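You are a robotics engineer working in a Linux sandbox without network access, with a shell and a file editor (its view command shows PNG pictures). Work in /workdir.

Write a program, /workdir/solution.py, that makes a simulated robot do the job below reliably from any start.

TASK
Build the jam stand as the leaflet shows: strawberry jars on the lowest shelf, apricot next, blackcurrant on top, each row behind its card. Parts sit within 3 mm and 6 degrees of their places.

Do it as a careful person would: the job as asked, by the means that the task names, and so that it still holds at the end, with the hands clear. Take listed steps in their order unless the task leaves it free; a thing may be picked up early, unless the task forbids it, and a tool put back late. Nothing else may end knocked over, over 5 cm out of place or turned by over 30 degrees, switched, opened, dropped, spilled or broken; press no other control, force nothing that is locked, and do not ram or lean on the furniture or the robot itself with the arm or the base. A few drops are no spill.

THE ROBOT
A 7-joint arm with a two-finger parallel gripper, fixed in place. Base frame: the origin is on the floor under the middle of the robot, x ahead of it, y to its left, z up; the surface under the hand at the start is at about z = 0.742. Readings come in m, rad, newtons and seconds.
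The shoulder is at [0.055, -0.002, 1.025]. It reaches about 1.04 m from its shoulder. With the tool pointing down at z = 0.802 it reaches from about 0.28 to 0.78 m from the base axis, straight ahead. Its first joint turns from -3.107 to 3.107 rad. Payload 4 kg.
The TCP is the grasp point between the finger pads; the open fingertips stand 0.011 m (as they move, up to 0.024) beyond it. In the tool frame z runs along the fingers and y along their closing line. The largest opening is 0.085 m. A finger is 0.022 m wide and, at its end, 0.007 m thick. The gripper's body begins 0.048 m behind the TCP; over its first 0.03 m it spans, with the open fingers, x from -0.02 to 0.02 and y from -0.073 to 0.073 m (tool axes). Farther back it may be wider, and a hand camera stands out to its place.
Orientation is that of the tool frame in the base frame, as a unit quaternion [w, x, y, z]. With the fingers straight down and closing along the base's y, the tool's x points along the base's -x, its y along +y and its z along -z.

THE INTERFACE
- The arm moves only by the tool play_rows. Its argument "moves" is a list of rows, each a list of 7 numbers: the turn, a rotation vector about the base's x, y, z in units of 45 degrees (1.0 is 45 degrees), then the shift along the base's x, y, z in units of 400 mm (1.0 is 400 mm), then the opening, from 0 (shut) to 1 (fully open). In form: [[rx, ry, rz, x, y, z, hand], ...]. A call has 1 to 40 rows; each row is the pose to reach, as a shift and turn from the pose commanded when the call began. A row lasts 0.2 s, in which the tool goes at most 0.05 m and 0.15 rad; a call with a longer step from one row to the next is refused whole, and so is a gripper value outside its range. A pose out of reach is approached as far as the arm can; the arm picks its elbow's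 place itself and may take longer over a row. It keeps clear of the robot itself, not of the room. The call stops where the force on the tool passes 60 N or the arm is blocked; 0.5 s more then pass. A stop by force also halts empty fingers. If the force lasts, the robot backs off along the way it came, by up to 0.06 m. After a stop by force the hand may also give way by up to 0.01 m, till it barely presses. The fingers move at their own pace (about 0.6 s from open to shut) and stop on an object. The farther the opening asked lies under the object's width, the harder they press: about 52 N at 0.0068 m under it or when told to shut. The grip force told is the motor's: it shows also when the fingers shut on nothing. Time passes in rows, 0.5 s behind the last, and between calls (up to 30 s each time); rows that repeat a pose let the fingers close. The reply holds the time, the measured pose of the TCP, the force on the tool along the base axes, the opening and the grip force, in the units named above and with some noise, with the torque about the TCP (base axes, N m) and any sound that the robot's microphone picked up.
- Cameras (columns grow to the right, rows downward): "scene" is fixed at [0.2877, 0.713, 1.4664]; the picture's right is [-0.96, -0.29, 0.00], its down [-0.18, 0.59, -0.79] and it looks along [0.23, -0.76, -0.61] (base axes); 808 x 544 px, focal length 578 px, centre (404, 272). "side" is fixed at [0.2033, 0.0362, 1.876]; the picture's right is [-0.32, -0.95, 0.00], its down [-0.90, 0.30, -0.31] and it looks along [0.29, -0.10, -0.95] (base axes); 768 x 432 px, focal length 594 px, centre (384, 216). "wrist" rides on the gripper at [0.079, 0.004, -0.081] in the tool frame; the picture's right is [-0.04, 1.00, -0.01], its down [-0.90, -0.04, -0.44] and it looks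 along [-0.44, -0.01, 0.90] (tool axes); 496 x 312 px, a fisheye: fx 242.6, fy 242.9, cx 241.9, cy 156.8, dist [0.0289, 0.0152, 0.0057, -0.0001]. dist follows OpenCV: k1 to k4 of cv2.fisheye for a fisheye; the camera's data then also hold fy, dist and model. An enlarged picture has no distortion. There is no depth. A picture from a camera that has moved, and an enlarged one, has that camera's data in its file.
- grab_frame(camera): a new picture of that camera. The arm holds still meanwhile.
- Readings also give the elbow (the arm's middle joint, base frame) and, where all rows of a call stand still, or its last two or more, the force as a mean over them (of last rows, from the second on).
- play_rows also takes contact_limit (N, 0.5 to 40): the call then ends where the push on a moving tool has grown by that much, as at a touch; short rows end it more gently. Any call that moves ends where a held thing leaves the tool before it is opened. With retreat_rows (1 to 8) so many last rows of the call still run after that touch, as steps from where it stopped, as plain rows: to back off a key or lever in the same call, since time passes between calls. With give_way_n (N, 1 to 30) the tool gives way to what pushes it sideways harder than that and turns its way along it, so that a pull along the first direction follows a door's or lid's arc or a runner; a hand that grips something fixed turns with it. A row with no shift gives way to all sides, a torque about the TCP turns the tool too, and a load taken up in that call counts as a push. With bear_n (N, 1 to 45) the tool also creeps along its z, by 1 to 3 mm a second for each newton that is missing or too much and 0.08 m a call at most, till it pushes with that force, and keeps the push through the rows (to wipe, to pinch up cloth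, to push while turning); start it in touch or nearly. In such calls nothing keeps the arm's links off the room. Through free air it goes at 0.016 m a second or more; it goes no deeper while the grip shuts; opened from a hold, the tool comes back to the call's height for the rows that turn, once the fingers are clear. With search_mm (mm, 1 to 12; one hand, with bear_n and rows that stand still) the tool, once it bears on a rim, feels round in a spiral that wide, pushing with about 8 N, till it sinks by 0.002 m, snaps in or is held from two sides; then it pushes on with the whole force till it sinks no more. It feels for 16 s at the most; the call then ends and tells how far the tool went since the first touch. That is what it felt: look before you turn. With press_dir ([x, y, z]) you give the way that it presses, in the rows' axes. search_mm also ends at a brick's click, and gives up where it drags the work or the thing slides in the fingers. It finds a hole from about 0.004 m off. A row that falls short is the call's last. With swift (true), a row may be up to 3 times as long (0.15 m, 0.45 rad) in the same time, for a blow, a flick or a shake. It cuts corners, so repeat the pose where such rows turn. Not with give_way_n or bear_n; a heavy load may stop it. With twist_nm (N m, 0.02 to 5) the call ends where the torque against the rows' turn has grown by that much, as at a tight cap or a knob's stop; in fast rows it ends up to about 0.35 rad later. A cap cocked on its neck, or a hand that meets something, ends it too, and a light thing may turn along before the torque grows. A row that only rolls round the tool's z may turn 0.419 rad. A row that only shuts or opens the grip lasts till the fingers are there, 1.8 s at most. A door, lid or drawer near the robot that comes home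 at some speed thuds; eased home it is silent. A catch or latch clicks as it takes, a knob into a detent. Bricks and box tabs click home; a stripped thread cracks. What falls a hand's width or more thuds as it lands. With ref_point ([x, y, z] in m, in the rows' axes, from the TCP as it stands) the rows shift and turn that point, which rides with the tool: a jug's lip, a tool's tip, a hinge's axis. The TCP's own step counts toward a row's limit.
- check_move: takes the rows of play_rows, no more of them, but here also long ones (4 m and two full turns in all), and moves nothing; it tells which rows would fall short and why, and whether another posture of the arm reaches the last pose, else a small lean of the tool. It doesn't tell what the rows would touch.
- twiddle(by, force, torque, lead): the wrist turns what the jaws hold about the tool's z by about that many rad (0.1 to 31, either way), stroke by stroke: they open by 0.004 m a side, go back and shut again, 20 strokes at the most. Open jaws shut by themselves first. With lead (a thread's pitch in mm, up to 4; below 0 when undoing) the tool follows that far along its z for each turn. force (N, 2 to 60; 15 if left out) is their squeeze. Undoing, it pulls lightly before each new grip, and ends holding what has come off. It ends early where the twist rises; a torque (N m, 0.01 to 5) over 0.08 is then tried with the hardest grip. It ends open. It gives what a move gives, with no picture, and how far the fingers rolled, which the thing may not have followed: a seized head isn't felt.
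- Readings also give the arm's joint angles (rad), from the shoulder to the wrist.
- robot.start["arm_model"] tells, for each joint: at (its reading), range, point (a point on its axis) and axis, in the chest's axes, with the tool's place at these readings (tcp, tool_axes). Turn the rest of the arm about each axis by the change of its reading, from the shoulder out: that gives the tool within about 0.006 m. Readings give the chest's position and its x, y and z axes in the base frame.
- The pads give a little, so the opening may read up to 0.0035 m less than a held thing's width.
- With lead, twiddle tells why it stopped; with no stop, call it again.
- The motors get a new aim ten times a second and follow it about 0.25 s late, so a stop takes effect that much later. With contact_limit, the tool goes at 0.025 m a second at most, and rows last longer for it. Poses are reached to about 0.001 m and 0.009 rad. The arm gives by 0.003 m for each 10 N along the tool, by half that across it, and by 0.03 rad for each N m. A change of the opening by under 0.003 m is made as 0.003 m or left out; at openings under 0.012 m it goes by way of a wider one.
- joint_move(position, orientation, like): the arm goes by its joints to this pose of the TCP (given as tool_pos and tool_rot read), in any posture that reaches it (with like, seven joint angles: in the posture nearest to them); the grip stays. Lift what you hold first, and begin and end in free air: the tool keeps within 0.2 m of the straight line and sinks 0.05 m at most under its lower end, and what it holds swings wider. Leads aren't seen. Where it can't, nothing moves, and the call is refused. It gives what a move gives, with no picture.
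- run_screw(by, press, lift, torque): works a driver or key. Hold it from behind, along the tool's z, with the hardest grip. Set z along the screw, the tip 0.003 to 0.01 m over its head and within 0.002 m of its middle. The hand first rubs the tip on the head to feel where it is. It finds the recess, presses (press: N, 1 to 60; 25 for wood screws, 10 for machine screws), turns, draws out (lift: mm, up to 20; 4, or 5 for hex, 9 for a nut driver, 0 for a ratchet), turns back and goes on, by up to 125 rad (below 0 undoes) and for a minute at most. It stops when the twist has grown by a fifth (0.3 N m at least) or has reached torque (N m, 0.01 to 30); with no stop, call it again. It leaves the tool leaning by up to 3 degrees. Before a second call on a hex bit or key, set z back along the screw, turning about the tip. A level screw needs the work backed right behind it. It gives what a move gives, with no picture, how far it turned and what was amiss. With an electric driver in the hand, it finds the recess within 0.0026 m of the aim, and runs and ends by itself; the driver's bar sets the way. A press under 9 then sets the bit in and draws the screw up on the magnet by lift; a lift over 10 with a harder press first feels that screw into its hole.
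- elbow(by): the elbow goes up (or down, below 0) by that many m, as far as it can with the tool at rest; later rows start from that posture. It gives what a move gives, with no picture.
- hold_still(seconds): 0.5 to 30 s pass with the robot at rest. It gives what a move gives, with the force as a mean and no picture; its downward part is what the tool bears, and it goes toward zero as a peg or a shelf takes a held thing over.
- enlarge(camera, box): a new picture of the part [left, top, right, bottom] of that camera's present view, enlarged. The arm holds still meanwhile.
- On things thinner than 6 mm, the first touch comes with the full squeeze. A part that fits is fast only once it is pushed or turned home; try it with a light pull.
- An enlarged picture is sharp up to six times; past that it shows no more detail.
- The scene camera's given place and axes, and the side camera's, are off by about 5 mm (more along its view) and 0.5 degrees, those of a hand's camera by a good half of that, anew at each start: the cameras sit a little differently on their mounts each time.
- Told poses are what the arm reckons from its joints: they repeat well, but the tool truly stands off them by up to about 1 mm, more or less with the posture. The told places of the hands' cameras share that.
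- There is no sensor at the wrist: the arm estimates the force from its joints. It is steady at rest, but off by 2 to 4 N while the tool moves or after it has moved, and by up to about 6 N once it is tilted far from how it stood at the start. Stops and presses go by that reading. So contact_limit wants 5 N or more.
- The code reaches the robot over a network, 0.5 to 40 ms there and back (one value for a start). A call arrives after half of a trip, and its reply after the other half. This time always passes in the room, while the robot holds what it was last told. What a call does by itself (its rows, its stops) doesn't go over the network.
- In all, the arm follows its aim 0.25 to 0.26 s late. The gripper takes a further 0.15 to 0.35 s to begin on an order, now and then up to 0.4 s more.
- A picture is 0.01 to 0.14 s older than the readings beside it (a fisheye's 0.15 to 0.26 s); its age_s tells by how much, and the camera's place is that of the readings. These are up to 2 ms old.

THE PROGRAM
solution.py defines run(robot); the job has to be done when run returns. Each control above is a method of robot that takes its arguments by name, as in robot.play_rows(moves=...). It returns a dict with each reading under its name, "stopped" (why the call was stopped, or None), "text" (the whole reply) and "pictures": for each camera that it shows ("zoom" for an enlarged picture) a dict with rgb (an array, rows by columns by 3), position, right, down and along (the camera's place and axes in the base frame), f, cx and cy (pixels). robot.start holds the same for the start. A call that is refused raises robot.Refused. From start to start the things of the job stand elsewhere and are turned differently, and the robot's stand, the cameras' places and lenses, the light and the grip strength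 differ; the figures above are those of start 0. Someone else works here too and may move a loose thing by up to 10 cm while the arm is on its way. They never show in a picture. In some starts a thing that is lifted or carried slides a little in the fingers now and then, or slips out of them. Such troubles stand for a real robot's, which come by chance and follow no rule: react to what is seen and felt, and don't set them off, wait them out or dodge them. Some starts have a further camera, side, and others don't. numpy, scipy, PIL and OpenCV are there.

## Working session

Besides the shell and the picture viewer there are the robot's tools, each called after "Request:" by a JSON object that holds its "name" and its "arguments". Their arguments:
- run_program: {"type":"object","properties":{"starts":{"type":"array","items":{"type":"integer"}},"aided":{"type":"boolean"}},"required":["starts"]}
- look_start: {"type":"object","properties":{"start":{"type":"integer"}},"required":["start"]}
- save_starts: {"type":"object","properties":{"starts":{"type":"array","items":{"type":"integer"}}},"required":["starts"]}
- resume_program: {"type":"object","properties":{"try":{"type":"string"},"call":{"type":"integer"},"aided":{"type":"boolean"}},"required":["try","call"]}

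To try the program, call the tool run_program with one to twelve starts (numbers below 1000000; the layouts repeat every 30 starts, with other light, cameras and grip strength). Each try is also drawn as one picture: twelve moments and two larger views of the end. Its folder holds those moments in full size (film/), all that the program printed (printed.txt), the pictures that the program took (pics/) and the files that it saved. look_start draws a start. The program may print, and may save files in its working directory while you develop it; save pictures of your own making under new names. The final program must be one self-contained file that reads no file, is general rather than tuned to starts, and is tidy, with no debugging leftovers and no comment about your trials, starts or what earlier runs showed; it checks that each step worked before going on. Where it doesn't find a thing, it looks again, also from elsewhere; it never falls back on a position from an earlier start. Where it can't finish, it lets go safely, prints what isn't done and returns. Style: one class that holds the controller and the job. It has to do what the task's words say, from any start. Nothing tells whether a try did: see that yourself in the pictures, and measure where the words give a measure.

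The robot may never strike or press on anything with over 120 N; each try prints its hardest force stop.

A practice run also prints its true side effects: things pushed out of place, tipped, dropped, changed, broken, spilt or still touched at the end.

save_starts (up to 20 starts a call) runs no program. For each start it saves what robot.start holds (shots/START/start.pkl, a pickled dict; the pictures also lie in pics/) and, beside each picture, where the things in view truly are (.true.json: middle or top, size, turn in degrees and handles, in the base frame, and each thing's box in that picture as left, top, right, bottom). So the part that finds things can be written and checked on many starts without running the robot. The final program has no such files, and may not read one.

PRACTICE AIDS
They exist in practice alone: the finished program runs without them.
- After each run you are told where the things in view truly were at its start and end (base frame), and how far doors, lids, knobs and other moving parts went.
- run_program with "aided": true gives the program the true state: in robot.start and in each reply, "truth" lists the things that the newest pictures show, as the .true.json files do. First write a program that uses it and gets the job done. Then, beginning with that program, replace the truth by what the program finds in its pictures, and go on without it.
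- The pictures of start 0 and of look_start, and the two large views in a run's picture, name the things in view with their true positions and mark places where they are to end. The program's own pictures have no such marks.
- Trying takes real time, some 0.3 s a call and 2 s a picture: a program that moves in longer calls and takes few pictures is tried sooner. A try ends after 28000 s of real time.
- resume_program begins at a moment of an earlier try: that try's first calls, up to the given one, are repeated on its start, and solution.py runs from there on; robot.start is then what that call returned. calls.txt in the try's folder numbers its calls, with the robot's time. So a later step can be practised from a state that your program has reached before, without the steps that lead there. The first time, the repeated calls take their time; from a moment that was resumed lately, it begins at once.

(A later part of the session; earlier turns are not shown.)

Request:
{"name": "run_program", "arguments": {"starts": [196,197,198,199,200,201,202,203,204,205,206,220]}}

```text
start 196: the program ran to its end; ended at 947 s after 574 calls; force stops 0; side effects: none; picture: runs/057_start196/film.png
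truly, at the start (base frame, m): jam stand base middle [0.402, 0.462, 0.765], turned -62.0 degrees; stepped side middle [0.265, 0.231, 0.798], turned -143.0 degrees; sign post middle [0.628, 0.385, 0.838], turned -179.0 degrees; stepped side middle [0.296, 0.332, 0.798], turned -145.0 degrees; sign post middle [0.655, 0.344, 0.838], turned 47.0 degrees; jar shelf middle [0.048, 0.483, 0.756], turned -54.0 degrees; flavour card middle [0.668, 0.285, 0.774], turned 124.0 degrees; strawberry jam jar middle [0.438, 0.245, 0.769], turned -53.0 degrees; strawberry jam jar middle [0.446, 0.075, 0.769], turned 9.0 degrees; strawberry jam jar middle [0.374, 0.133, 0.769], turned -81.0 degrees; jar shelf middle [0.119, 0.535, 0.756], turned -55.0 degrees; flavour card middle [0.703, 0.233, 0.774], turned -56.0 degrees; apricot jam jar middle [0.484, 0.284, 0.769], turned -65.0 degrees; apricot jam jar middle [0.552, 0.058, 0.769], turned -171.0 degrees; apricot jam jar middle [0.436, 0.165, 0.769], turned -7.0 degrees; jar shelf middle [0.155, 0.637, 0.756], turned -41.0 degrees
truly, at the end (base frame, m): jam stand base middle [0.401, 0.462, 0.765], turned -62.0 degrees; stepped side middle [0.441, 0.368, 0.806], turned -62.0 degrees; sign post middle [0.455, 0.567, 0.841], turned -152.0 degrees; stepped side middle [0.348, 0.548, 0.806], turned -62.0 degrees; sign post middle [0.518, 0.446, 0.841], turned 60.0 degrees; jar shelf middle [0.446, 0.485, 0.848], turned -62.0 degrees; flavour card middle [0.323, 0.421, 0.804], turned 118.0 degrees; strawberry jam jar middle [0.32, 0.487, 0.811], turned -28.0 degrees; strawberry jam jar middle [0.348, 0.433, 0.811], turned 57.0 degrees; strawberry jam jar middle [0.376, 0.38, 0.811], turned -55.0 degrees; jar shelf middle [0.395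, 0.459, 0.821], turned -62.0 degrees; flavour card middle [0.376, 0.448, 0.832], turned -63.0 degrees; apricot jam jar middle [0.427, 0.407, 0.839], turned -22.0 degrees; apricot jam jar middle [0.372, 0.515, 0.839], turned -115.0 degrees; apricot jam jar middle [0.4, 0.461, 0.839], turned 19.0 degrees; jar shelf middle [0.343, 0.431, 0.793], turned -62.0 degrees
Looking again: the shelf is not in the hand as it should be.
Looking again: the shelf is not in the hand as it should be.
The jam stand is built.

start 197: the program ran to its end; ended at 827 s after 486 calls; force stops 0; side effects: none; picture: runs/057_start197/film.png
truly, at the start (base frame, m): jam stand base middle [0.547, -0.008, 0.755], turned -85.0 degrees; stepped side middle [0.343, -0.09, 0.79], turned -158.0 degrees; sign post middle [0.72, -0.177, 0.834], turned -153.0 degrees; stepped side middle [0.405, -0.052, 0.79], turned -176.0 degrees; sign post middle [0.729, -0.229, 0.834], turned 119.0 degrees; jar shelf middle [0.294, 0.242, 0.745], turned -76.0 degrees; flavour card middle [0.729, -0.361, 0.764], turned 100.0 degrees; strawberry jam jar middle [0.603, -0.238, 0.759], turned -155.0 degrees; strawberry jam jar middle [0.508, -0.201, 0.759], turned 170.0 degrees; strawberry jam jar middle [0.4, -0.24, 0.759], turned -83.0 degrees; jar shelf middle [0.383, 0.264, 0.745], turned -81.0 degrees; flavour card middle [0.717, -0.293, 0.764], turned 100.0 degrees; apricot jam jar middle [0.486, -0.302, 0.759], turned -64.0 degrees; apricot jam jar middle [0.397, -0.308, 0.759], turned -25.0 degrees; apricot jam jar middle [0.621, -0.364, 0.759], turned -97.0 degrees; jar shelf middle [0.494, 0.286, 0.745], turned -84.0 degrees
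truly, at the end (base frame, m): jam stand base middle [0.548, -0.008, 0.755], turned -85.0 degrees; stepped side middle [0.55, -0.118, 0.799], turned -85.0 degrees; sign post middle [0.645, 0.076, 0.837], turned 168.0 degrees; stepped side middle [0.53, 0.101, 0.799], turned -85.0 degrees; sign post middle [0.658, -0.073, 0.837], turned -87.0 degrees; jar shelf middle [0.603, -0.003, 0.845], turned -85.0 degrees; flavour card middle [0.452, -0.018, 0.797], turned 95.0 degrees; strawberry jam jar middle [0.483, -0.014, 0.805], turned -124.0 degrees; strawberry jam jar middle [0.488, -0.081, 0.805], turned 154.0 degrees; strawberry jam jar middle [0.476, 0.052, 0.805], turned -40.0 degrees; jar shelf middle [0.54, -0.008, 0.816], turned -85.0 degrees; flavour card middle [0.516, -0.01, 0.827], turned 95.0 degrees; apricot jam jar middle [0.547, -0.008, 0.835], turned -30.0 degrees; apricot jam jar middle [0.552, -0.074, 0.835], turned 16.0 degrees; apricot jam jar middle [0.541, 0.058, 0.835], turned -62.0 degrees; jar shelf middle [0.476, -0.015, 0.786], turned -85.0 degrees
The jam stand is built.

start 198: the program ran to its end; ended at 837 s after 498 calls; force stops 0; side effects: none; picture: runs/057_start198/film.png
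truly, at the start (base frame, m): jam stand base middle [0.535, -0.011, 0.763], turned -89.0 degrees; stepped side middle [0.296, -0.033, 0.796], turned -169.0 degrees; sign post middle [0.669, -0.209, 0.835], turned -62.0 degrees; stepped side middle [0.366, -0.007, 0.796], turned -158.0 degrees; sign post middle [0.691, -0.252, 0.835], turned -80.0 degrees; jar shelf middle [0.289, 0.214, 0.755], turned -85.0 degrees; flavour card middle [0.749, -0.32, 0.772], turned 117.0 degrees; strawberry jam jar middle [0.404, -0.233, 0.767], turned -97.0 degrees; strawberry jam jar middle [0.338, -0.295, 0.767], turned 33.0 degrees; strawberry jam jar middle [0.573, -0.351, 0.767], turned -61.0 degrees; jar shelf middle [0.377, 0.254, 0.755], turned 102.0 degrees; flavour card middle [0.725, -0.367, 0.772], turned 117.0 degrees; apricot jam jar middle [0.522, -0.471, 0.767], turned -68.0 degrees; apricot jam jar middle [0.579, -0.266, 0.767], turned -69.0 degrees; apricot jam jar middle [0.467, -0.317, 0.767], turned -83.0 degrees; jar shelf middle [0.457, 0.27, 0.755], turned -81.0 degrees
truly, at the end (base frame, m): jam stand base middle [0.536, -0.011, 0.763], turned -89.0 degrees; stepped side middle [0.53, -0.112, 0.803], turned -89.0 degrees; sign post middle [0.629, 0.059, 0.838], turned 2.0 degrees; stepped side middle [0.526, 0.089, 0.803], turned -89.0 degrees; sign post middle [0.632, -0.078, 0.838], turned -62.0 degrees; jar shelf middle [0.587, -0.011, 0.846], turned -88.0 degrees; flavour card middle [0.448, -0.013, 0.802], turned -89.0 degrees; strawberry jam jar middle [0.477, -0.073, 0.809], turned -67.0 degrees; strawberry jam jar middle [0.475, -0.013, 0.809], turned 80.0 degrees; strawberry jam jar middle [0.474, 0.048, 0.809], turned -14.0 degrees;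 jar shelf middle [0.528, -0.011, 0.819], turned -89.0 degrees; flavour card middle [0.506, -0.012, 0.83], turned 91.0 degrees; apricot jam jar middle [0.532, 0.05, 0.836], turned -20.0 degrees; apricot jam jar middle [0.534, -0.071, 0.836], turned -48.0 degrees; apricot jam jar middle [0.533, -0.011, 0.836], turned -49.0 degrees; jar shelf middle [0.47, -0.012, 0.792], turned -89.0 degrees
The jam stand is built.

start 199: the program ran to its end; ended at 889 s after 523 calls; force stops 0; side effects: none; picture: runs/057_start199/film.png
truly, at the start (base frame, m): jam stand base middle [0.453, 0.485, 0.754], turned -140.0 degrees; stepped side middle [0.292, 0.334, 0.786], turned -145.0 degrees; sign post middle [0.666, 0.358, 0.825], turned 27.0 degrees; stepped side middle [0.334, 0.362, 0.786], turned -147.0 degrees; sign post middle [0.694, 0.319, 0.825], turned -171.0 degrees; jar shelf middle [0.137, 0.504, 0.746], turned 158.0 degrees; flavour card middle [0.76, 0.262, 0.763], turned -55.0 degrees; strawberry jam jar middle [0.556, 0.188, 0.758], turned 131.0 degrees; strawberry jam jar middle [0.616, 0.074, 0.758], turned -53.0 degrees; strawberry jam jar middle [0.608, 0.273, 0.758], turned -53.0 degrees; jar shelf middle [0.123, 0.639, 0.746], turned -37.0 degrees; flavour card middle [0.708, 0.262, 0.763], turned -55.0 degrees; apricot jam jar middle [0.513, 0.156, 0.758], turned -39.0 degrees; apricot jam jar middle [0.631, 0.398, 0.758], turned -56.0 degrees; apricot jam jar middle [0.612, 0.135, 0.758], turned -139.0 degrees; jar shelf middle [0.253, 0.658, 0.746], turned -41.0 degrees
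truly, at the end (base frame, m): jam stand base middle [0.453, 0.485, 0.754], turned -140.0 degrees; stepped side middle [0.524, 0.554, 0.794], turned -140.0 degrees; sign post middle [0.565, 0.456, 0.828], turned 21.0 degrees; stepped side middle [0.373, 0.427, 0.794], turned -140.0 degrees; sign post middle [0.461, 0.37, 0.828], turned -117.0 degrees; jar shelf middle [0.411, 0.535, 0.782], turned -140.0 degrees; flavour card middle [0.397, 0.552, 0.792], turned 40.0 degrees; strawberry jam jar middle [0.368, 0.492, 0.799], turned -161.0 degrees; strawberry jam jar middle [0.414, 0.53, 0.799], turned 4.0 degrees; strawberry jam jar middle [0.46, 0.568, 0.799], turned -17.0 degrees; jar shelf middle [0.448, 0.49, 0.809], turned -140.0 degrees; flavour card middle [0.434, 0.506, 0.819], turned 40.0 degrees; apricot jam jar middle [0.451, 0.486, 0.826], turned -2.0 degrees; apricot jam jar middle [0.406, 0.449, 0.826], turned -116.0 degrees; apricot jam jar middle [0.497, 0.524, 0.826], turned -97.0 degrees; jar shelf middle [0.486, 0.447, 0.836], turned -140.0 degrees
Looking again: the jar is not in the hand as it should be.
The jam stand is built.

start 200: the program ran to its end; ended at 885 s after 512 calls; force stops 0; side effects: none; picture: runs/057_start200/film.png
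truly, at the start (base frame, m): jam stand base middle [0.477, 0.382, 0.763], turned -142.0 degrees; stepped side middle [0.266, 0.195, 0.796], turned -141.0 degrees; sign post middle [0.638, 0.314, 0.837], turned -83.0 degrees; stepped side middle [0.295, 0.261, 0.796], turned -116.0 degrees; sign post middle [0.666, 0.272, 0.837], turned 129.0 degrees; jar shelf middle [0.079, 0.42, 0.754], turned -46.0 degrees; flavour card middle [0.68, 0.213, 0.772], turned 124.0 degrees; strawberry jam jar middle [0.474, 0.162, 0.767], turned -54.0 degrees; strawberry jam jar middle [0.519, -0.035, 0.767], turned -59.0 degrees; strawberry jam jar middle [0.518, 0.098, 0.767], turned -49.0 degrees; jar shelf middle [0.13, 0.504, 0.754], turned -39.0 degrees; flavour card middle [0.734, 0.211, 0.772], turned 124.0 degrees; apricot jam jar middle [0.375, 0.124, 0.767], turned -35.0 degrees; apricot jam jar middle [0.556, 0.169, 0.767], turned -85.0 degrees; apricot jam jar middle [0.647, 0.098, 0.767], turned -79.0 degrees; jar shelf middle [0.268, 0.613, 0.754], turned -37.0 degrees
truly, at the end (base frame, m): jam stand base middle [0.477, 0.382, 0.763], turned -142.0 degrees; stepped side middle [0.391, 0.325, 0.804], turned -142.0 degrees; sign post middle [0.592, 0.347, 0.84], turned -75.0 degrees; stepped side middle [0.553, 0.451, 0.804], turned -142.0 degrees; sign post middle [0.482, 0.261, 0.84], turned 137.0 degrees; jar shelf middle [0.435, 0.435, 0.792], turned -142.0 degrees; flavour card middle [0.422, 0.452, 0.803], turned -142.0 degrees; strawberry jam jar middle [0.39, 0.393, 0.81], turned 13.0 degrees; strawberry jam jar middle [0.488, 0.469, 0.81], turned -8.0 degrees; strawberry jam jar middle [0.439, 0.43, 0.81], turned -11.0 degrees; jar shelf middle [0.472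, 0.388, 0.82], turned -142.0 degrees; flavour card middle [0.458, 0.405, 0.831], turned -142.0 degrees; apricot jam jar middle [0.427, 0.345, 0.838], turned -16.0 degrees; apricot jam jar middle [0.525, 0.422, 0.838], turned -59.0 degrees; apricot jam jar middle [0.476, 0.384, 0.838], turned -41.0 degrees; jar shelf middle [0.509, 0.341, 0.848], turned -142.0 degrees
Looking again: the shelf is no longer where it was.
The jam stand is built.

start 201: the program ran to its end; ended at 960 s after 531 calls; force stops 0; side effects: none; picture: runs/057_start201/film.png
truly, at the start (base frame, m): jam stand base middle [0.434, 0.612, 0.758], turned 57.0 degrees; stepped side middle [0.257, 0.326, 0.79], turned -122.0 degrees; sign post middle [0.539, 0.433, 0.828], turned 163.0 degrees; stepped side middle [0.186, 0.41, 0.79], turned -107.0 degrees; sign post middle [0.579, 0.409, 0.828], turned 71.0 degrees; jar shelf middle [-0.063, 0.559, 0.75], turned 139.0 degrees; flavour card middle [0.615, 0.364, 0.767], turned 150.0 degrees; strawberry jam jar middle [0.339, 0.427, 0.762], turned -59.0 degrees; strawberry jam jar middle [0.617, 0.294, 0.762], turned -58.0 degrees; strawberry jam jar middle [0.359, 0.244, 0.762], turned 21.0 degrees; jar shelf middle [0.08, 0.586, 0.75], turned -20.0 degrees; flavour card middle [0.662, 0.385, 0.767], turned 150.0 degrees; apricot jam jar middle [0.577, 0.176, 0.762], turned -8.0 degrees; apricot jam jar middle [0.533, 0.223, 0.762], turned -49.0 degrees; apricot jam jar middle [0.412, 0.301, 0.762], turned 156.0 degrees; jar shelf middle [0.083, 0.69, 0.75], turned -33.0 degrees
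truly, at the end (base frame, m): jam stand base middle [0.434, 0.612, 0.758], turned 57.0 degrees; stepped side middle [0.388, 0.527, 0.797], turned 57.0 degrees; sign post middle [0.393, 0.717, 0.831], turned -178.0 degrees; stepped side middle [0.493, 0.689, 0.797], turned 57.0 degrees; sign post middle [0.322, 0.607, 0.831], turned 98.0 degrees; jar shelf middle [0.441, 0.608, 0.812], turned 57.0 degrees; flavour card middle [0.505, 0.565, 0.796], turned -123.0 degrees; strawberry jam jar middle [0.515, 0.627, 0.802], turned -52.0 degrees; strawberry jam jar middle [0.451, 0.531, 0.802], turned -35.0 degrees; strawberry jam jar middle [0.483, 0.579, 0.802], turned 31.0 degrees; jar shelf middle [0.487, 0.577, 0.786], turned 57.0 degrees; flavour card middle [0.459, 0.596, 0.822], turned -123.0 degrees; apricot jam jar middle [0.404, 0.562, 0.829], turned 30.0 degrees; apricot jam jar middle [0.468, 0.658, 0.829], turned 6.0 degrees; apricot jam jar middle [0.436, 0.61, 0.829], turned 166.0 degrees; jar shelf middle [0.394, 0.638, 0.838], turned 57.0 degrees
The jam stand is built.

start 202: the program ran to its end; ended at 833 s after 512 calls; force stops 0; side effects: none; picture: runs/057_start202/film.png
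truly, at the start (base frame, m): jam stand base middle [0.52, 0.026, 0.763], turned -66.0 degrees; stepped side middle [0.298, -0.025, 0.795], turned -179.0 degrees; sign post middle [0.634, -0.131, 0.833], turned 46.0 degrees; stepped side middle [0.339, -0.056, 0.795], turned -173.0 degrees; sign post middle [0.632, -0.178, 0.833], turned -160.0 degrees; jar shelf middle [0.285, 0.289, 0.755], turned -72.0 degrees; flavour card middle [0.61, -0.231, 0.772], turned -92.0 degrees; strawberry jam jar middle [0.482, -0.162, 0.767], turned 88.0 degrees; strawberry jam jar middle [0.522, -0.367, 0.767], turned -89.0 degrees; strawberry jam jar middle [0.358, -0.251, 0.767], turned -71.0 degrees; jar shelf middle [0.399, 0.248, 0.755], turned -79.0 degrees; flavour card middle [0.608, -0.292, 0.772], turned -92.0 degrees; apricot jam jar middle [0.368, -0.349, 0.767], turned -59.0 degrees; apricot jam jar middle [0.452, -0.255, 0.767], turned 45.0 degrees; apricot jam jar middle [0.44, -0.33, 0.767], turned -81.0 degrees; jar shelf middle [0.468, 0.32, 0.755], turned -82.0 degrees
truly, at the end (base frame, m): jam stand base middle [0.521, 0.026, 0.763], turned -66.0 degrees; stepped side middle [0.474, 0.112, 0.802], turned -66.0 degrees; sign post middle [0.578, 0.125, 0.836], turned 26.0 degrees; stepped side middle [0.555, -0.066, 0.802], turned -66.0 degrees; sign post middle [0.632, 0.004, 0.836], turned -136.0 degrees; jar shelf middle [0.566, 0.047, 0.844], turned -66.0 degrees; flavour card middle [0.444, -0.009, 0.801], turned -66.0 degrees; strawberry jam jar middle [0.492, -0.051, 0.808], turned 54.0 degrees; strawberry jam jar middle [0.468, 0.003, 0.808], turned -53.0 degrees; strawberry jam jar middle [0.444, 0.056, 0.808], turned -19.0 degrees; jar shelf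 middle [0.514, 0.023, 0.817], turned -65.0 degrees; flavour card middle [0.495, 0.014, 0.828], turned -66.0 degrees; apricot jam jar middle [0.52, 0.026, 0.834], turned -9.0 degrees; apricot jam jar middle [0.495, 0.079, 0.834], turned 84.0 degrees; apricot jam jar middle [0.543, -0.028, 0.834], turned -42.0 degrees; jar shelf middle [0.463, 0.0, 0.791], turned -66.0 degrees
The jam stand is built.

start 203: the program ran to its end; ended at 816 s after 482 calls; force stops 0; side effects: none; picture: runs/057_start203/film.png
truly, at the start (base frame, m): jam stand base middle [0.38, 0.389, 0.759], turned -38.0 degrees; stepped side middle [0.271, 0.225, 0.795], turned -136.0 degrees; sign post middle [0.629, 0.386, 0.839], turned -150.0 degrees; stepped side middle [0.28, 0.284, 0.795], turned -128.0 degrees; sign post middle [0.666, 0.347, 0.839], turned -29.0 degrees; jar shelf middle [0.051, 0.407, 0.75], turned -39.0 degrees; flavour card middle [0.691, 0.286, 0.769], turned 133.0 degrees; strawberry jam jar middle [0.409, 0.139, 0.764], turned 57.0 degrees; strawberry jam jar middle [0.466, 0.088, 0.764], turned -30.0 degrees; strawberry jam jar middle [0.572, 0.249, 0.764], turned -38.0 degrees; jar shelf middle [0.085, 0.51, 0.75], turned -49.0 degrees; flavour card middle [0.738, 0.236, 0.769], turned -47.0 degrees; apricot jam jar middle [0.602, 0.1, 0.764], turned -26.0 degrees; apricot jam jar middle [0.504, 0.257, 0.764], turned -49.0 degrees; apricot jam jar middle [0.674, 0.181, 0.764], turned -126.0 degrees; jar shelf middle [0.171, 0.592, 0.75], turned 130.0 degrees
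truly, at the end (base frame, m): jam stand base middle [0.38, 0.389, 0.759], turned -38.0 degrees; stepped side middle [0.462, 0.314, 0.804], turned -38.0 degrees; sign post middle [0.386, 0.518, 0.842], turned 172.0 degrees; stepped side middle [0.287, 0.451, 0.804], turned -38.0 degrees; sign post middle [0.505, 0.425, 0.842], turned -7.0 degrees; jar shelf middle [0.375, 0.383, 0.821], turned -38.0 degrees; flavour card middle [0.321, 0.312, 0.802], turned 142.0 degrees; strawberry jam jar middle [0.286, 0.378, 0.81], turned 96.0 degrees; strawberry jam jar middle [0.338, 0.336, 0.81], turned 12.0 degrees; strawberry jam jar middle [0.39, 0.295, 0.81], turned -10.0 degrees; jar shelf middle [0.335, 0.331, 0.791], turned -38.0 degrees; flavour card middle [0.36, 0.363, 0.833], turned -38.0 degrees; apricot jam jar middle [0.378, 0.387, 0.84], turned 11.0 degrees; apricot jam jar middle [0.431, 0.346, 0.84], turned 38.0 degrees; apricot jam jar middle [0.325, 0.429, 0.84], turned -91.0 degrees; jar shelf middle [0.415, 0.433, 0.851], turned -38.0 degrees
The jam stand is built.

start 204: the program ran to its end; ended at 848 s after 501 calls; force stops 0; side effects: none; picture: runs/057_start204/film.png
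truly, at the start (base frame, m): jam stand base middle [0.552, 0.056, 0.756], turned -69.0 degrees; stepped side middle [0.283, 0.031, 0.79], turned -162.0 degrees; sign post middle [0.661, -0.086, 0.832], turned 117.0 degrees; stepped side middle [0.382, 0.062, 0.79], turned -162.0 degrees; sign post middle [0.685, -0.131, 0.832], turned 162.0 degrees; jar shelf middle [0.256, 0.307, 0.747], turned 100.0 degrees; flavour card middle [0.723, -0.251, 0.765], turned 118.0 degrees; strawberry jam jar middle [0.511, -0.152, 0.76], turned -91.0 degrees; strawberry jam jar middle [0.525, -0.221, 0.76], turned -39.0 degrees; strawberry jam jar middle [0.402, -0.242, 0.76], turned -88.0 degrees; jar shelf middle [0.355, 0.301, 0.747], turned -74.0 degrees; flavour card middle [0.747, -0.201, 0.765], turned 118.0 degrees; apricot jam jar middle [0.461, -0.367, 0.76], turned -49.0 degrees; apricot jam jar middle [0.431, -0.148, 0.76], turned -89.0 degrees; apricot jam jar middle [0.613, -0.297, 0.76], turned -66.0 degrees; jar shelf middle [0.442, 0.336, 0.747], turned -70.0 degrees
truly, at the end (base frame, m): jam stand base middle [0.552, 0.056, 0.756], turned -69.0 degrees; stepped side middle [0.583, -0.045, 0.798], turned -69.0 degrees; sign post middle [0.62, 0.159, 0.835], turned 66.0 degrees; stepped side middle [0.507, 0.151, 0.798], turned -69.0 degrees; sign post middle [0.671, 0.026, 0.835], turned -174.0 degrees; jar shelf middle [0.603, 0.076, 0.843], turned -69.0 degrees; flavour card middle [0.466, 0.023, 0.797], turned 111.0 degrees; strawberry jam jar middle [0.494, 0.033, 0.804], turned -29.0 degrees; strawberry jam jar middle [0.516, -0.026, 0.804], turned 26.0 degrees; strawberry jam jar middle [0.471, 0.092, 0.804], turned -56.0 degrees; jar shelf middle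 [0.488, 0.03, 0.785], turned -69.0 degrees; flavour card middle [0.524, 0.046, 0.825], turned 111.0 degrees; apricot jam jar middle [0.551, 0.057, 0.833], turned -6.0 degrees; apricot jam jar middle [0.573, -0.003, 0.833], turned -57.0 degrees; apricot jam jar middle [0.528, 0.116, 0.833], turned -24.0 degrees; jar shelf middle [0.545, 0.054, 0.814], turned -69.0 degrees
The jam stand is built.

start 205: the program ran to its end; ended at 982 s after 556 calls; force stops 0; side effects: none; picture: runs/057_start205/film.png
truly, at the start (base frame, m): jam stand base middle [0.478, 0.306, 0.762], turned -52.0 degrees; stepped side middle [0.278, 0.197, 0.797], turned -153.0 degrees; sign post middle [0.696, 0.253, 0.841], turned 41.0 degrees; stepped side middle [0.348, 0.184, 0.797], turned -151.0 degrees; sign post middle [0.72, 0.205, 0.841], turned 127.0 degrees; jar shelf middle [0.146, 0.462, 0.753], turned -60.0 degrees; flavour card middle [0.726, 0.14, 0.772], turned -63.0 degrees; strawberry jam jar middle [0.497, -0.102, 0.766], turned -64.0 degrees; strawberry jam jar middle [0.473, -0.029, 0.766], turned -35.0 degrees; strawberry jam jar middle [0.568, -0.063, 0.766], turned -66.0 degrees; jar shelf middle [0.236, 0.471, 0.753], turned -59.0 degrees; flavour card middle [0.757, 0.08, 0.772], turned -63.0 degrees; apricot jam jar middle [0.408, 0.041, 0.766], turned -59.0 degrees; apricot jam jar middle [0.47, 0.059, 0.766], turned 113.0 degrees; apricot jam jar middle [0.712, -0.002, 0.766], turned 37.0 degrees; jar shelf middle [0.307, 0.535, 0.753], turned -59.0 degrees
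truly, at the end (base frame, m): jam stand base middle [0.478, 0.306, 0.762], turned -52.0 degrees; stepped side middle [0.404, 0.387, 0.806], turned -52.0 degrees; sign post middle [0.514, 0.429, 0.844], turned 140.0 degrees; stepped side middle [0.539, 0.215, 0.806], turned -52.0 degrees; sign post middle [0.606, 0.312, 0.844], turned 151.0 degrees; jar shelf middle [0.522, 0.34, 0.852], turned -52.0 degrees; flavour card middle [0.404, 0.247, 0.805], turned -52.0 degrees; strawberry jam jar middle [0.426, 0.265, 0.812], turned -23.0 degrees; strawberry jam jar middle [0.385, 0.317, 0.812], turned 10.0 degrees; strawberry jam jar middle [0.468, 0.214, 0.812], turned -22.0 degrees; jar shelf middle [0.472, 0.302, 0.823], turned -52.0 degrees; flavour card middle [0.453, 0.287, 0.834], turned -51.0 degrees; apricot jam jar middle [0.517, 0.253, 0.842], turned -33.0 degrees; apricot jam jar middle [0.436, 0.357, 0.842], turned 142.0 degrees; apricot jam jar middle [0.476, 0.305, 0.842], turned 70.0 degrees; jar shelf middle [0.422, 0.262, 0.793], turned -52.0 degrees
Looking again: the shelf is no longer where it was.
The jam stand is built.

start 206: the program ran to its end; ended at 882 s after 498 calls; force stops 0; side effects: none; picture: runs/057_start206/film.png
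truly, at the start (base frame, m): jam stand base middle [0.57, 0.502, 0.751], turned -143.0 degrees; stepped side middle [0.304, 0.304, 0.784], turned -136.0 degrees; sign post middle [0.695, 0.356, 0.824], turned 85.0 degrees; stepped side middle [0.415, 0.363, 0.784], turned -167.0 degrees; sign post middle [0.699, 0.306, 0.824], turned 84.0 degrees; jar shelf middle [0.174, 0.513, 0.742], turned -50.0 degrees; flavour card middle [0.686, 0.185, 0.76], turned 94.0 degrees; strawberry jam jar middle [0.474, 0.11, 0.755], turned -48.0 degrees; strawberry jam jar middle [0.698, 0.038, 0.755], turned 128.0 degrees; strawberry jam jar middle [0.604, 0.095, 0.755], turned -41.0 degrees; jar shelf middle [0.187, 0.627, 0.742], turned -44.0 degrees; flavour card middle [0.727, 0.22, 0.76], turned 94.0 degrees; apricot jam jar middle [0.52, 0.06, 0.755], turned -31.0 degrees; apricot jam jar middle [0.519, 0.297, 0.755], turned -28.0 degrees; apricot jam jar middle [0.623, 0.177, 0.755], turned -45.0 degrees; jar shelf middle [0.26, 0.672, 0.742], turned 131.0 degrees
truly, at the end (base frame, m): jam stand base middle [0.57, 0.502, 0.751], turned -143.0 degrees; stepped side middle [0.484, 0.446, 0.792], turned -143.0 degrees; sign post middle [0.574, 0.382, 0.827], turned 16.0 degrees; stepped side middle [0.646, 0.571, 0.792], turned -143.0 degrees; sign post middle [0.684, 0.467, 0.827], turned 91.0 degrees; jar shelf middle [0.529, 0.556, 0.78], turned -142.0 degrees; flavour card middle [0.515, 0.573, 0.791], turned 38.0 degrees; strawberry jam jar middle [0.483, 0.513, 0.798], turned -6.0 degrees; strawberry jam jar middle [0.532, 0.551, 0.798], turned 180.0 degrees; strawberry jam jar middle [0.58, 0.589, 0.798], turned -4.0 degrees; jar shelf middle [0.565, 0.508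, 0.808], turned -142.0 degrees; flavour card middle [0.552, 0.527, 0.818], turned 38.0 degrees; apricot jam jar middle [0.569, 0.504, 0.825], turned 3.0 degrees; apricot jam jar middle [0.519, 0.466, 0.825], turned -36.0 degrees; apricot jam jar middle [0.617, 0.54, 0.825], turned -20.0 degrees; jar shelf middle [0.601, 0.461, 0.835], turned -142.0 degrees
The jam stand is built.

start 220: the program ran to its end; ended at 896 s after 536 calls; force stops 0; side effects: none; picture: runs/057_start220/film.png
truly, at the start (base frame, m): jam stand base middle [0.636, 0.057, 0.757], turned -166.0 degrees; stepped side middle [0.308, 0.005, 0.792], turned -168.0 degrees; sign post middle [0.603, -0.144, 0.834], turned -90.0 degrees; stepped side middle [0.37, -0.022, 0.792], turned 172.0 degrees; sign post middle [0.623, -0.192, 0.834], turned 121.0 degrees; jar shelf middle [0.256, 0.278, 0.748], turned 101.0 degrees; flavour card middle [0.65, -0.318, 0.766], turned 113.0 degrees; strawberry jam jar middle [0.386, -0.331, 0.761], turned -90.0 degrees; strawberry jam jar middle [0.555, -0.327, 0.761], turned -167.0 degrees; strawberry jam jar middle [0.534, -0.254, 0.761], turned -66.0 degrees; jar shelf middle [0.356, 0.29, 0.748], turned -89.0 degrees; flavour card middle [0.68, -0.269, 0.766], turned 113.0 degrees; apricot jam jar middle [0.457, -0.335, 0.761], turned -82.0 degrees; apricot jam jar middle [0.525, -0.167, 0.761], turned -114.0 degrees; apricot jam jar middle [0.359, -0.158, 0.761], turned 109.0 degrees; jar shelf middle [0.457, 0.325, 0.748], turned -76.0 degrees
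truly, at the end (base frame, m): jam stand base middle [0.636, 0.057, 0.757], turned -166.0 degrees; stepped side middle [0.739, 0.091, 0.8], turned -166.0 degrees; sign post middle [0.731, -0.025, 0.837], turned -76.0 degrees; stepped side middle [0.53, 0.04, 0.8], turned -166.0 degrees; sign post middle [0.589, -0.06, 0.837], turned 135.0 degrees; jar shelf middle [0.635, 0.065, 0.816], turned -166.0 degrees; flavour card middle [0.614, 0.149, 0.799], turned 13.0 degrees; strawberry jam jar middle [0.621, 0.121, 0.806], turned -31.0 degrees; strawberry jam jar middle [0.683, 0.136, 0.806], turned -126.0 degrees; strawberry jam jar middle [0.558, 0.106, 0.806], turned -42.0 degrees; jar shelf middle [0.619, 0.126, 0.787], turned -167.0 degrees; flavour card middle [0.629, 0.088, 0.828], turned 14.0 degrees; apricot jam jar middle [0.637, 0.059, 0.835], turned -41.0 degrees; apricot jam jar middle [0.699, 0.076, 0.835], turned -68.0 degrees; apricot jam jar middle [0.574, 0.044, 0.835], turned 138.0 degrees; jar shelf middle [0.648, 0.005, 0.846], turned -166.0 degrees
Looking again: the shelf is not in the hand as it should be.
The jam stand is built.
```

```bash
cd /workdir && cmp solution.py dev/final_h.py && echo same && ls && ls dev | head -100 && cat dev/fin2.py 2>/dev/null || cat fin2.py
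```

```text
same
dev
pics
runs
shots
solution.py
start0
a.png
a0.png
a1.png
a12.png
a19.png
a2.png
a21.png
a3.png
a4.png
a6.png
b.png
b19.png
b3.png
b6.png
build.py
c.png
cases.pkl
ct.py
cv1.py
cv2_.py
cv3.py
dj.py
dj2.py
dj3.py
dj4.py
dj5.py
dj6.py
drop.py
drop2.py
drop3.py
drop4.py
drop5.py
drop6.py
drop7.py
drop8.py
dv.py
e1.py
e2.py
ed.py
explore_base.py
few.py
fin.py
fin2.py
final_a.py
final_b.py
final_c.py
final_d.py
final_e.py
final_f.py
final_g.py
final_h.py
four.py
g2.py
g3.py
geofit.py
gset.pkl
gset.py
gt.py
gt2.py
gt3.py
gv.py
hooks.py
ht.py
ims.pkl
job_survey.py
lint.py
m55.py
mc.py
mc1.py
mc2.py
mc3.py
mc4.py
meas.py
mk116.py
mkres.py
mkres2.py
mkun.py
mont.py
noend.py
o1.txt
o2.txt
old1
old10
old2
old3
old4
old5
old6
old7
old8
old9
ot.py
p128.py
p134.py
p1_geometry.py
p2_vision.py
p3_motion.py
p4_see.py
p5_job.py
# crops of the finished stand from the last tour of unaided runs: fin2.py views run...
from dv import *
ims=[];lab=[]
for r in sys.argv[2:]:
    F=sorted(glob.glob(f'../runs/{r}/pics/*_zoom.png'),key=lambda f:int(f.split('/')[-1].split('_')[0]))[-8:]
    V=[new_view(dict(json.load(open(f[:-3]+'json')),rgb=cv2.imread(f)[:,:,::-1])) for f in F]
    F0=sorted(glob.glob(f'../runs/{r}/pics/*_zoom.png'),key=lambda f:int(f.split('/')[-1].split('_')[0]))
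    b=truth(int(r.split('start')[1]))[0];c3=to_world(b,[0,0,.09]);C=[]
    for v in V:
        c=project(v,c3);rr=v.focal*0.18/((c3-v.pose[:3,3])@v.pose[:3,2]);k=160/rr
        C.append((np.linalg.norm(c-[248,200])-150*(unit(v.pose[:3,3]-c3)@-b.pose[:3,1]),cv2.warpAffine(v.rgb[:,:,::-1].copy(),np.array([[k,0,160-k*c[0]],[0,k,160-k*c[1]]]),(320,320),flags=cv2.INTER_CUBIC)))
    C.sort(key=lambda c:c[0]);ims+=[c[1] for c in C[:int(sys.argv[1])]];lab+=[r[9:]]*int(sys.argv[1])
mont(ims,'a.png',4,1,lab)
```

```bash
cd /workdir/dev && export OMP_NUM_THREADS=1 OPENBLAS_NUM_THREADS=1 && ls ../runs | grep ^057 && python3 fin2.py 1 $(ls ../runs | grep ^057) && cat meas.py && nproc
```

```text
057_start196
057_start197
057_start198
057_start199
057_start200
057_start201
057_start202
057_start203
057_start204
057_start205
057_start206
057_start220
from dv import *
sol.say=lambda *a:None
run=sys.argv[1];s=int(run.split('start')[1])
st=pickle.load(open(f'../shots/{s%30}/start.pkl','rb'));st['pictures']={'scene':pic(f'../runs/{run}/pics/000_scene.png')}
br=job_at('026_start56',317).brackets;J=JamStand(SimpleNamespace(start=st));F=list(pics_of(run).values())
def views(F):
    V=[new_view(pic(f)) for f in F]
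    for v in V: mask_hand(v,v.told@inverse(motion(np.mean(br,0))),.085);v.pose=v.told@J.mount
    return V
J.discover(views(F[:8]))
base=J.seats[0].part;free=list(J.scene)
for q in J.seats[1:]:
    q.part=new_part(q.kind,J.goal(q),J.size)
V=views(F[-8:]);S=J.scene=J.stand();J.locate(S,V)
for it in range(2):
    for p in S: refine([p],V,J.scene,level_frame(p),LEVEL)
    for v in V:
        C=[changed(p) for p in S];refine(C,[v],[],level_frame(base),[MM]*3+[.002]*3);v.pose=base.pose@inverse(C[0].pose)@v.pose
for p in S: refine([p],V,J.scene,level_frame(p),LEVEL)
seen=[changed(p) for p in S];out=[]
for q,p in zip(J.seats[1:],seen[1:]):
    q.part.pose=J.goal(q);e=(middle(p)-middle(q.part))@base.pose[:3,:3]*1000
    out.append((round(float(np.hypot(*e[:2])),1),q.kind,q.flavour,e[:2].round(1).tolist(),round(float(agreement([p],V,seen)),2),0 if q.kind in ROUND else abs(np.degrees(difference(q.part.pose,p.pose)[5]))))
print(s,'worst',max(out,key=lambda o:o[0])[:5],'sign',out[-1][3],'worst jar',max(o[0] for o in out if o[1]=='jar'),'min fit',min((o[4],o[1]) for o in out),'not in first tour',[g[0].kind for g in J.lost],'turn %.1f'%max(o[5] for o in out))
1
```

View /workdir/dev/a.png

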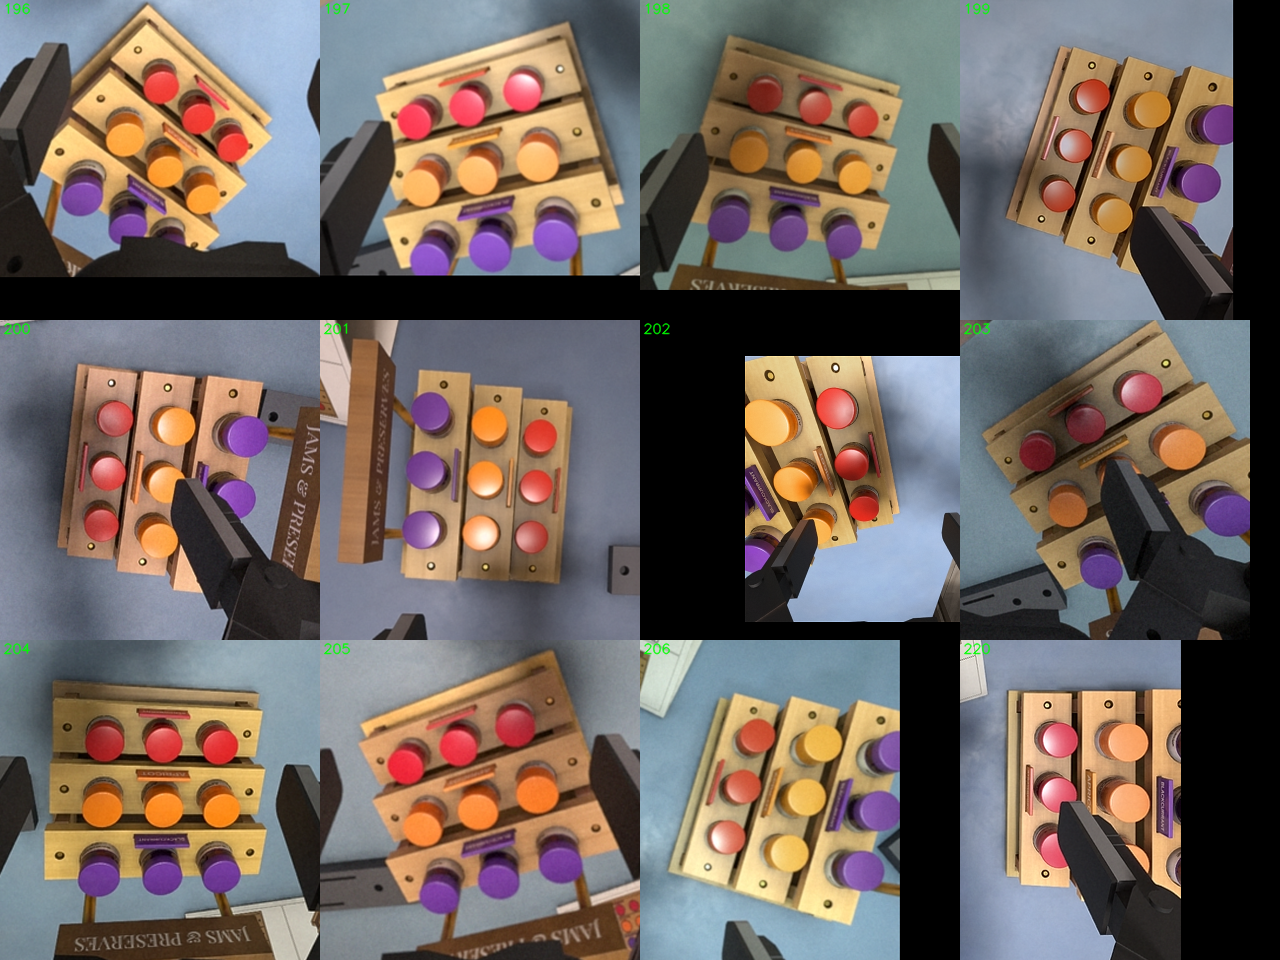

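```bash
cd /workdir/dev && export OMP_NUM_THREADS=1 OPENBLAS_NUM_THREADS=1 && for s in 220 196 197 198 199 200; do python3 meas.py 057_start$s; done 2>&1 | tee m57a.txt
```

```text
220 worst (1.6, 'card', 'blackcurrant', [-0.7, -1.4], 0.81) sign [-0.3, 0.0] worst jar 1.5 min fit (0.0, 'post') not in first tour [] turn 1.6
196 worst (1.6, 'side', None, [-1.4, 0.7], 0.55) sign [-0.6, 0.5] worst jar 0.9 min fit (0.5, 'side') not in first tour [] turn 0.7
197 worst (1.8, 'jar', 'strawberry', [1.1, 1.4], 0.68) sign [1.0, 0.3] worst jar 1.8 min fit (0.45, 'side') not in first tour [] turn 0.8
198 worst (4.2, 'post', None, [3.5, -2.4], 0.19) sign [1.0, 0.3] worst jar 1.3 min fit (0.19, 'post') not in first tour ['jar'] turn 0.8
199 worst (2.0, 'card', 'blackcurrant', [-2.0, -0.2], 0.84) sign [-1.4, -0.1] worst jar 1.5 min fit (0.39, 'post') not in first tour [] turn 0.4
200 worst (1.8, 'side', None, [-1.3, 1.3], 0.49) sign [-0.8, 0.7] worst jar 1.0 min fit (0.49, 'side') not in first tour [] turn 1.2
```

```bash
cd /workdir/dev && export OMP_NUM_THREADS=1 OPENBLAS_NUM_THREADS=1 && for s in 201 202 203 204 205 206; do python3 meas.py 057_start$s; done 2>&1 | tee m57b.txt; cat m55.py; ls ../runs/057_start220
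```

```text
201 worst (1.6, 'jar', 'strawberry', [1.2, -1.0], 0.68) sign [0.3, 0.2] worst jar 1.6 min fit (0.44, 'side') not in first tour ['jar'] turn 0.3
202 worst (5.6, 'post', None, [1.7, 5.4], 0.67) sign [-0.6, 0.8] worst jar 1.5 min fit (0.51, 'post') not in first tour [] turn 0.8
203 worst (1.7, 'card', 'strawberry', [1.4, 1.0], 0.62) sign [0.9, -0.3] worst jar 1.4 min fit (0.53, 'side') not in first tour [] turn 0.7
204 worst (1.8, 'jar', 'apricot', [-0.4, 1.7], 0.68) sign [0.4, 0.7] worst jar 1.8 min fit (0.53, 'side') not in first tour [] turn 0.5
205 worst (2.7, 'post', None, [0.2, 2.7], 0.71) sign [0.7, 0.7] worst jar 1.9 min fit (0.4, 'side') not in first tour [] turn 0.9
206 worst (1.5, 'jar', 'strawberry', [0.5, -1.4], 0.66) sign [-0.9, -0.8] worst jar 1.5 min fit (0.0, 'post') not in first tour [] turn 0.6
from dv import *
# base, side, post, side, post, shelf, card, 3 jars, shelf, card, 3 jars, shelf : x y z yaw
D={185:"376 416 758 78;404 513 798 78;297 502 832 0;362 317 798 78;269 369 832 0;326 427 840 78;462 399 796 -102;447 464 803 0;422 345 803 0;435 404 803 0;383 414 813 78;404 410 824 78;365 357 831 0;378 417 831 0;390 475 831 0;440 403 786 78",
186:"423 581 759 78;453 676 798 78;346 666 833 0;410 483 798 78;317 535 833 0;376 592 840 77;509 563 797 78;483 568 804 0;470 510 804 0;496 627 804 0;432 580 813 77;453 576 824 -103;427 581 831 0;439 639 831 0;414 523 831 0;488 567 787 78",
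187:"520 25 760 -78;532 -70 798 -78;622 -20 832 0;493 119 798 -78;596 108 832 0;568 35 839 -78;437 9 797 -78;475 -41 804 0;451 72 804 0;463 15 804 0;458 13 787 -78;492 21 823 101;518 27 830 0;505 83 830 0;529 -30 830 0;513 25 813 -79",
188:"587 -182 746 -4;484 -183 787 -4;525 -80 823 0;689 -198 787 -4;664 -90 823 0;587 -191 803 -4;580 -272 786 -4;521 -241 793 0;644 -249 793 0;582 -245 793 0;582 -250 775 -4;585 -213 814 176;526 -181 821 0;587 -185 821 0;649 -189 821 0;591 -131 831 -4",
189:"375 468 753 -33;283 518 795 -33;370 590 831 0;458 403 795 -33;489 513 831 0;370 461 811 -33;325 390 793 -33;394 380 800 0;288 449 800 0;339 415 800 0;337 410 782 -33;357 442 822 147;426 431 829 0;373 465 829 0;320 500 829 0;404 512 839 -33",
190:"636 57 757 -166;739 90 800 -166;731 -25 837 0;530 39 800 -166;589 -60 837 0;635 64 817 -167;614 149 799 13;684 136 806 0;622 120 806 0;558 106 806 0;620 126 787 -166;630 87 828 14;637 58 835 0;701 73 835 0;574 44 835 0;648 3 846 -166",
191:"501 -119 760 -88;497 -231 804 -88;605 -40 843 0;490 -8 804 -88;610 -192 843 0;429 -121 791 -88;404 -122 803 92;433 -54 811 0;436 -188 811 0;436 -121 811 0;558 -118 852 -88;469 -121 833 92;499 -120 841 0;501 -187 841 0;497 -52 841 0;493 -120 821 -88",
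192:"366 397 748 47;447 473 792 47;238 412 831 0;297 310 792 48;339 523 831 0;420 348 779 48;438 332 791 -132;460 401 799 0;416 352 799 0;371 303 799 0;372 392 809 47;390 375 821 -133;413 445 829 0;323 348 829 0;368 396 829 0;325 434 839 47",
193:"535 -73 751 82;557 21 790 82;435 -124 823 0;529 -170 790 82;454 6 823 0;488 -66 831 82;620 -86 789 82;602 -25 795 0;594 -82 795 0;586 -140 795 0;544 -74 805 82;565 -77 815 82;548 -15 821 0;529 -131 821 0;539 -73 821 0;599 -83 778 82",
194:"403 504 755 69;445 592 794 69;341 599 828 0;374 411 794 69;292 476 828 0;409 502 809 68;481 473 793 -112;478 537 799 0;436 427 799 0;457 483 799 0;462 481 782 69;429 495 819 -111;426 559 826 0;383 449 826 0;405 504 826 0;357 523 835 69",
195:"476 285 759 -51;402 363 802 -51;509 406 839 0;538 197 802 -51;601 293 839 0;519 320 848 -51;405 225 801 129;469 195 808 0;427 245 808 0;387 295 808 0;470 280 818 -51;453 264 830 130;475 284 837 0;516 233 837 0;434 334 837 0;423 240 789 -51",
209:"398 426 752 -32;305 477 795 -32;391 550 831 0;483 363 795 -32;513 473 831 0;428 473 840 -32;350 349 793 -33;311 407 801 0;419 339 801 0;364 373 801 0;394 421 811 -32;382 401 822 148;451 391 829 0;344 460 829 0;397 426 829 0;362 368 782 -32"}
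K='side post side post shelf card s s s shelf card a a a shelf'.split()
N={'side':[(x,-8,8+48.5) for x in(-103,103)],'post':[(x,98,93) for x in(-70,70)],'shelf':[(0,60*i-68,45+28*i) for i in range(3)],'card':[(0,60*i-90.5,56+28*i) for i in range(2)],'s':[(x,-62.5,62.8) for x in(-62,0,62)],'a':[(x,-2.5,90.8) for x in(-62,0,62)]}
for s,t in D.items():
    A=np.array([r.split() for r in t.split(';')],float);sc=truth(s)[0].size;R=turn(np.radians(A[0,3])*Z)[:3,:3]
    E=[np.linalg.norm((a[:3]-A[0,:3])@R-(np.array(N[k])-[0,0,16])*sc,axis=1).min() for a,k in zip(A[1:],K)]
    Y_=[abs((a[3]-A[0,3]+90)%180-90) for a,k in zip(A[1:],K) if k in('side','shelf','card')]
    print(s,'worst %.1f mm (%s), %d deg'%(max(E),K[np.argmax(E)],max(Y_)))
ims=[]
for s in D:
    r=f'../runs/055_start{s}';f=sorted(glob.glob(r+'/film/*'))
    im=cv2.imread(r+'/film.png');F=[x for x in f if 'end' not in x]
    if s==185: print([x.split('/')[-1] for x in f])
    v=new_view(pic(r+'/pics/000_scene.png'));im=cv2.imread(F[-1]);c3=to_world(truth(s)[0],[0,.02,.1]);k0=im.shape[1]/v.rgb.shape[1];c=project(v,c3)*k0;k=160/(k0*v.focal*.19/((c3-v.pose[:3,3])@v.pose[:3,2]))
    ims.append(cv2.warpAffine(im,np.array([[k,0,160-k*c[0]],[0,k,160-k*c[1]]]),(320,320),flags=cv2.INTER_CUBIC))
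mont(ims,'a.png',4,1,[str(s) for s in D])
calls.txt
film
film.png
pics
printed.txt
solution.py
```

```bash
cd /workdir && cmp solution.py dev/final_h.py && cmp solution.py runs/057_start202/solution.py && echo same; ls runs/057_start202/film; for s in 198 202 206 220; do echo "== $s"; tail -n 8 runs/057_start$s/printed.txt; done; ls runs/057_start202/pics | grep -v -E "zoom|wrist" | head
```

```text
same
00_0s.png
01_23s.png
02_91s.png
03_119s.png
04_153s.png
05_210s.png
06_261s.png
07_363s.png
08_452s.png
09_569s.png
10_789s.png
11_833s.png
== 198
The jam stand is built.
== 202
The jam stand is built.
== 206
The jam stand is built.
== 220
Looking again: the shelf is not in the hand as it should be.
The jam stand is built.
000_scene.json
000_scene.png
000_side.json
000_side.png
```

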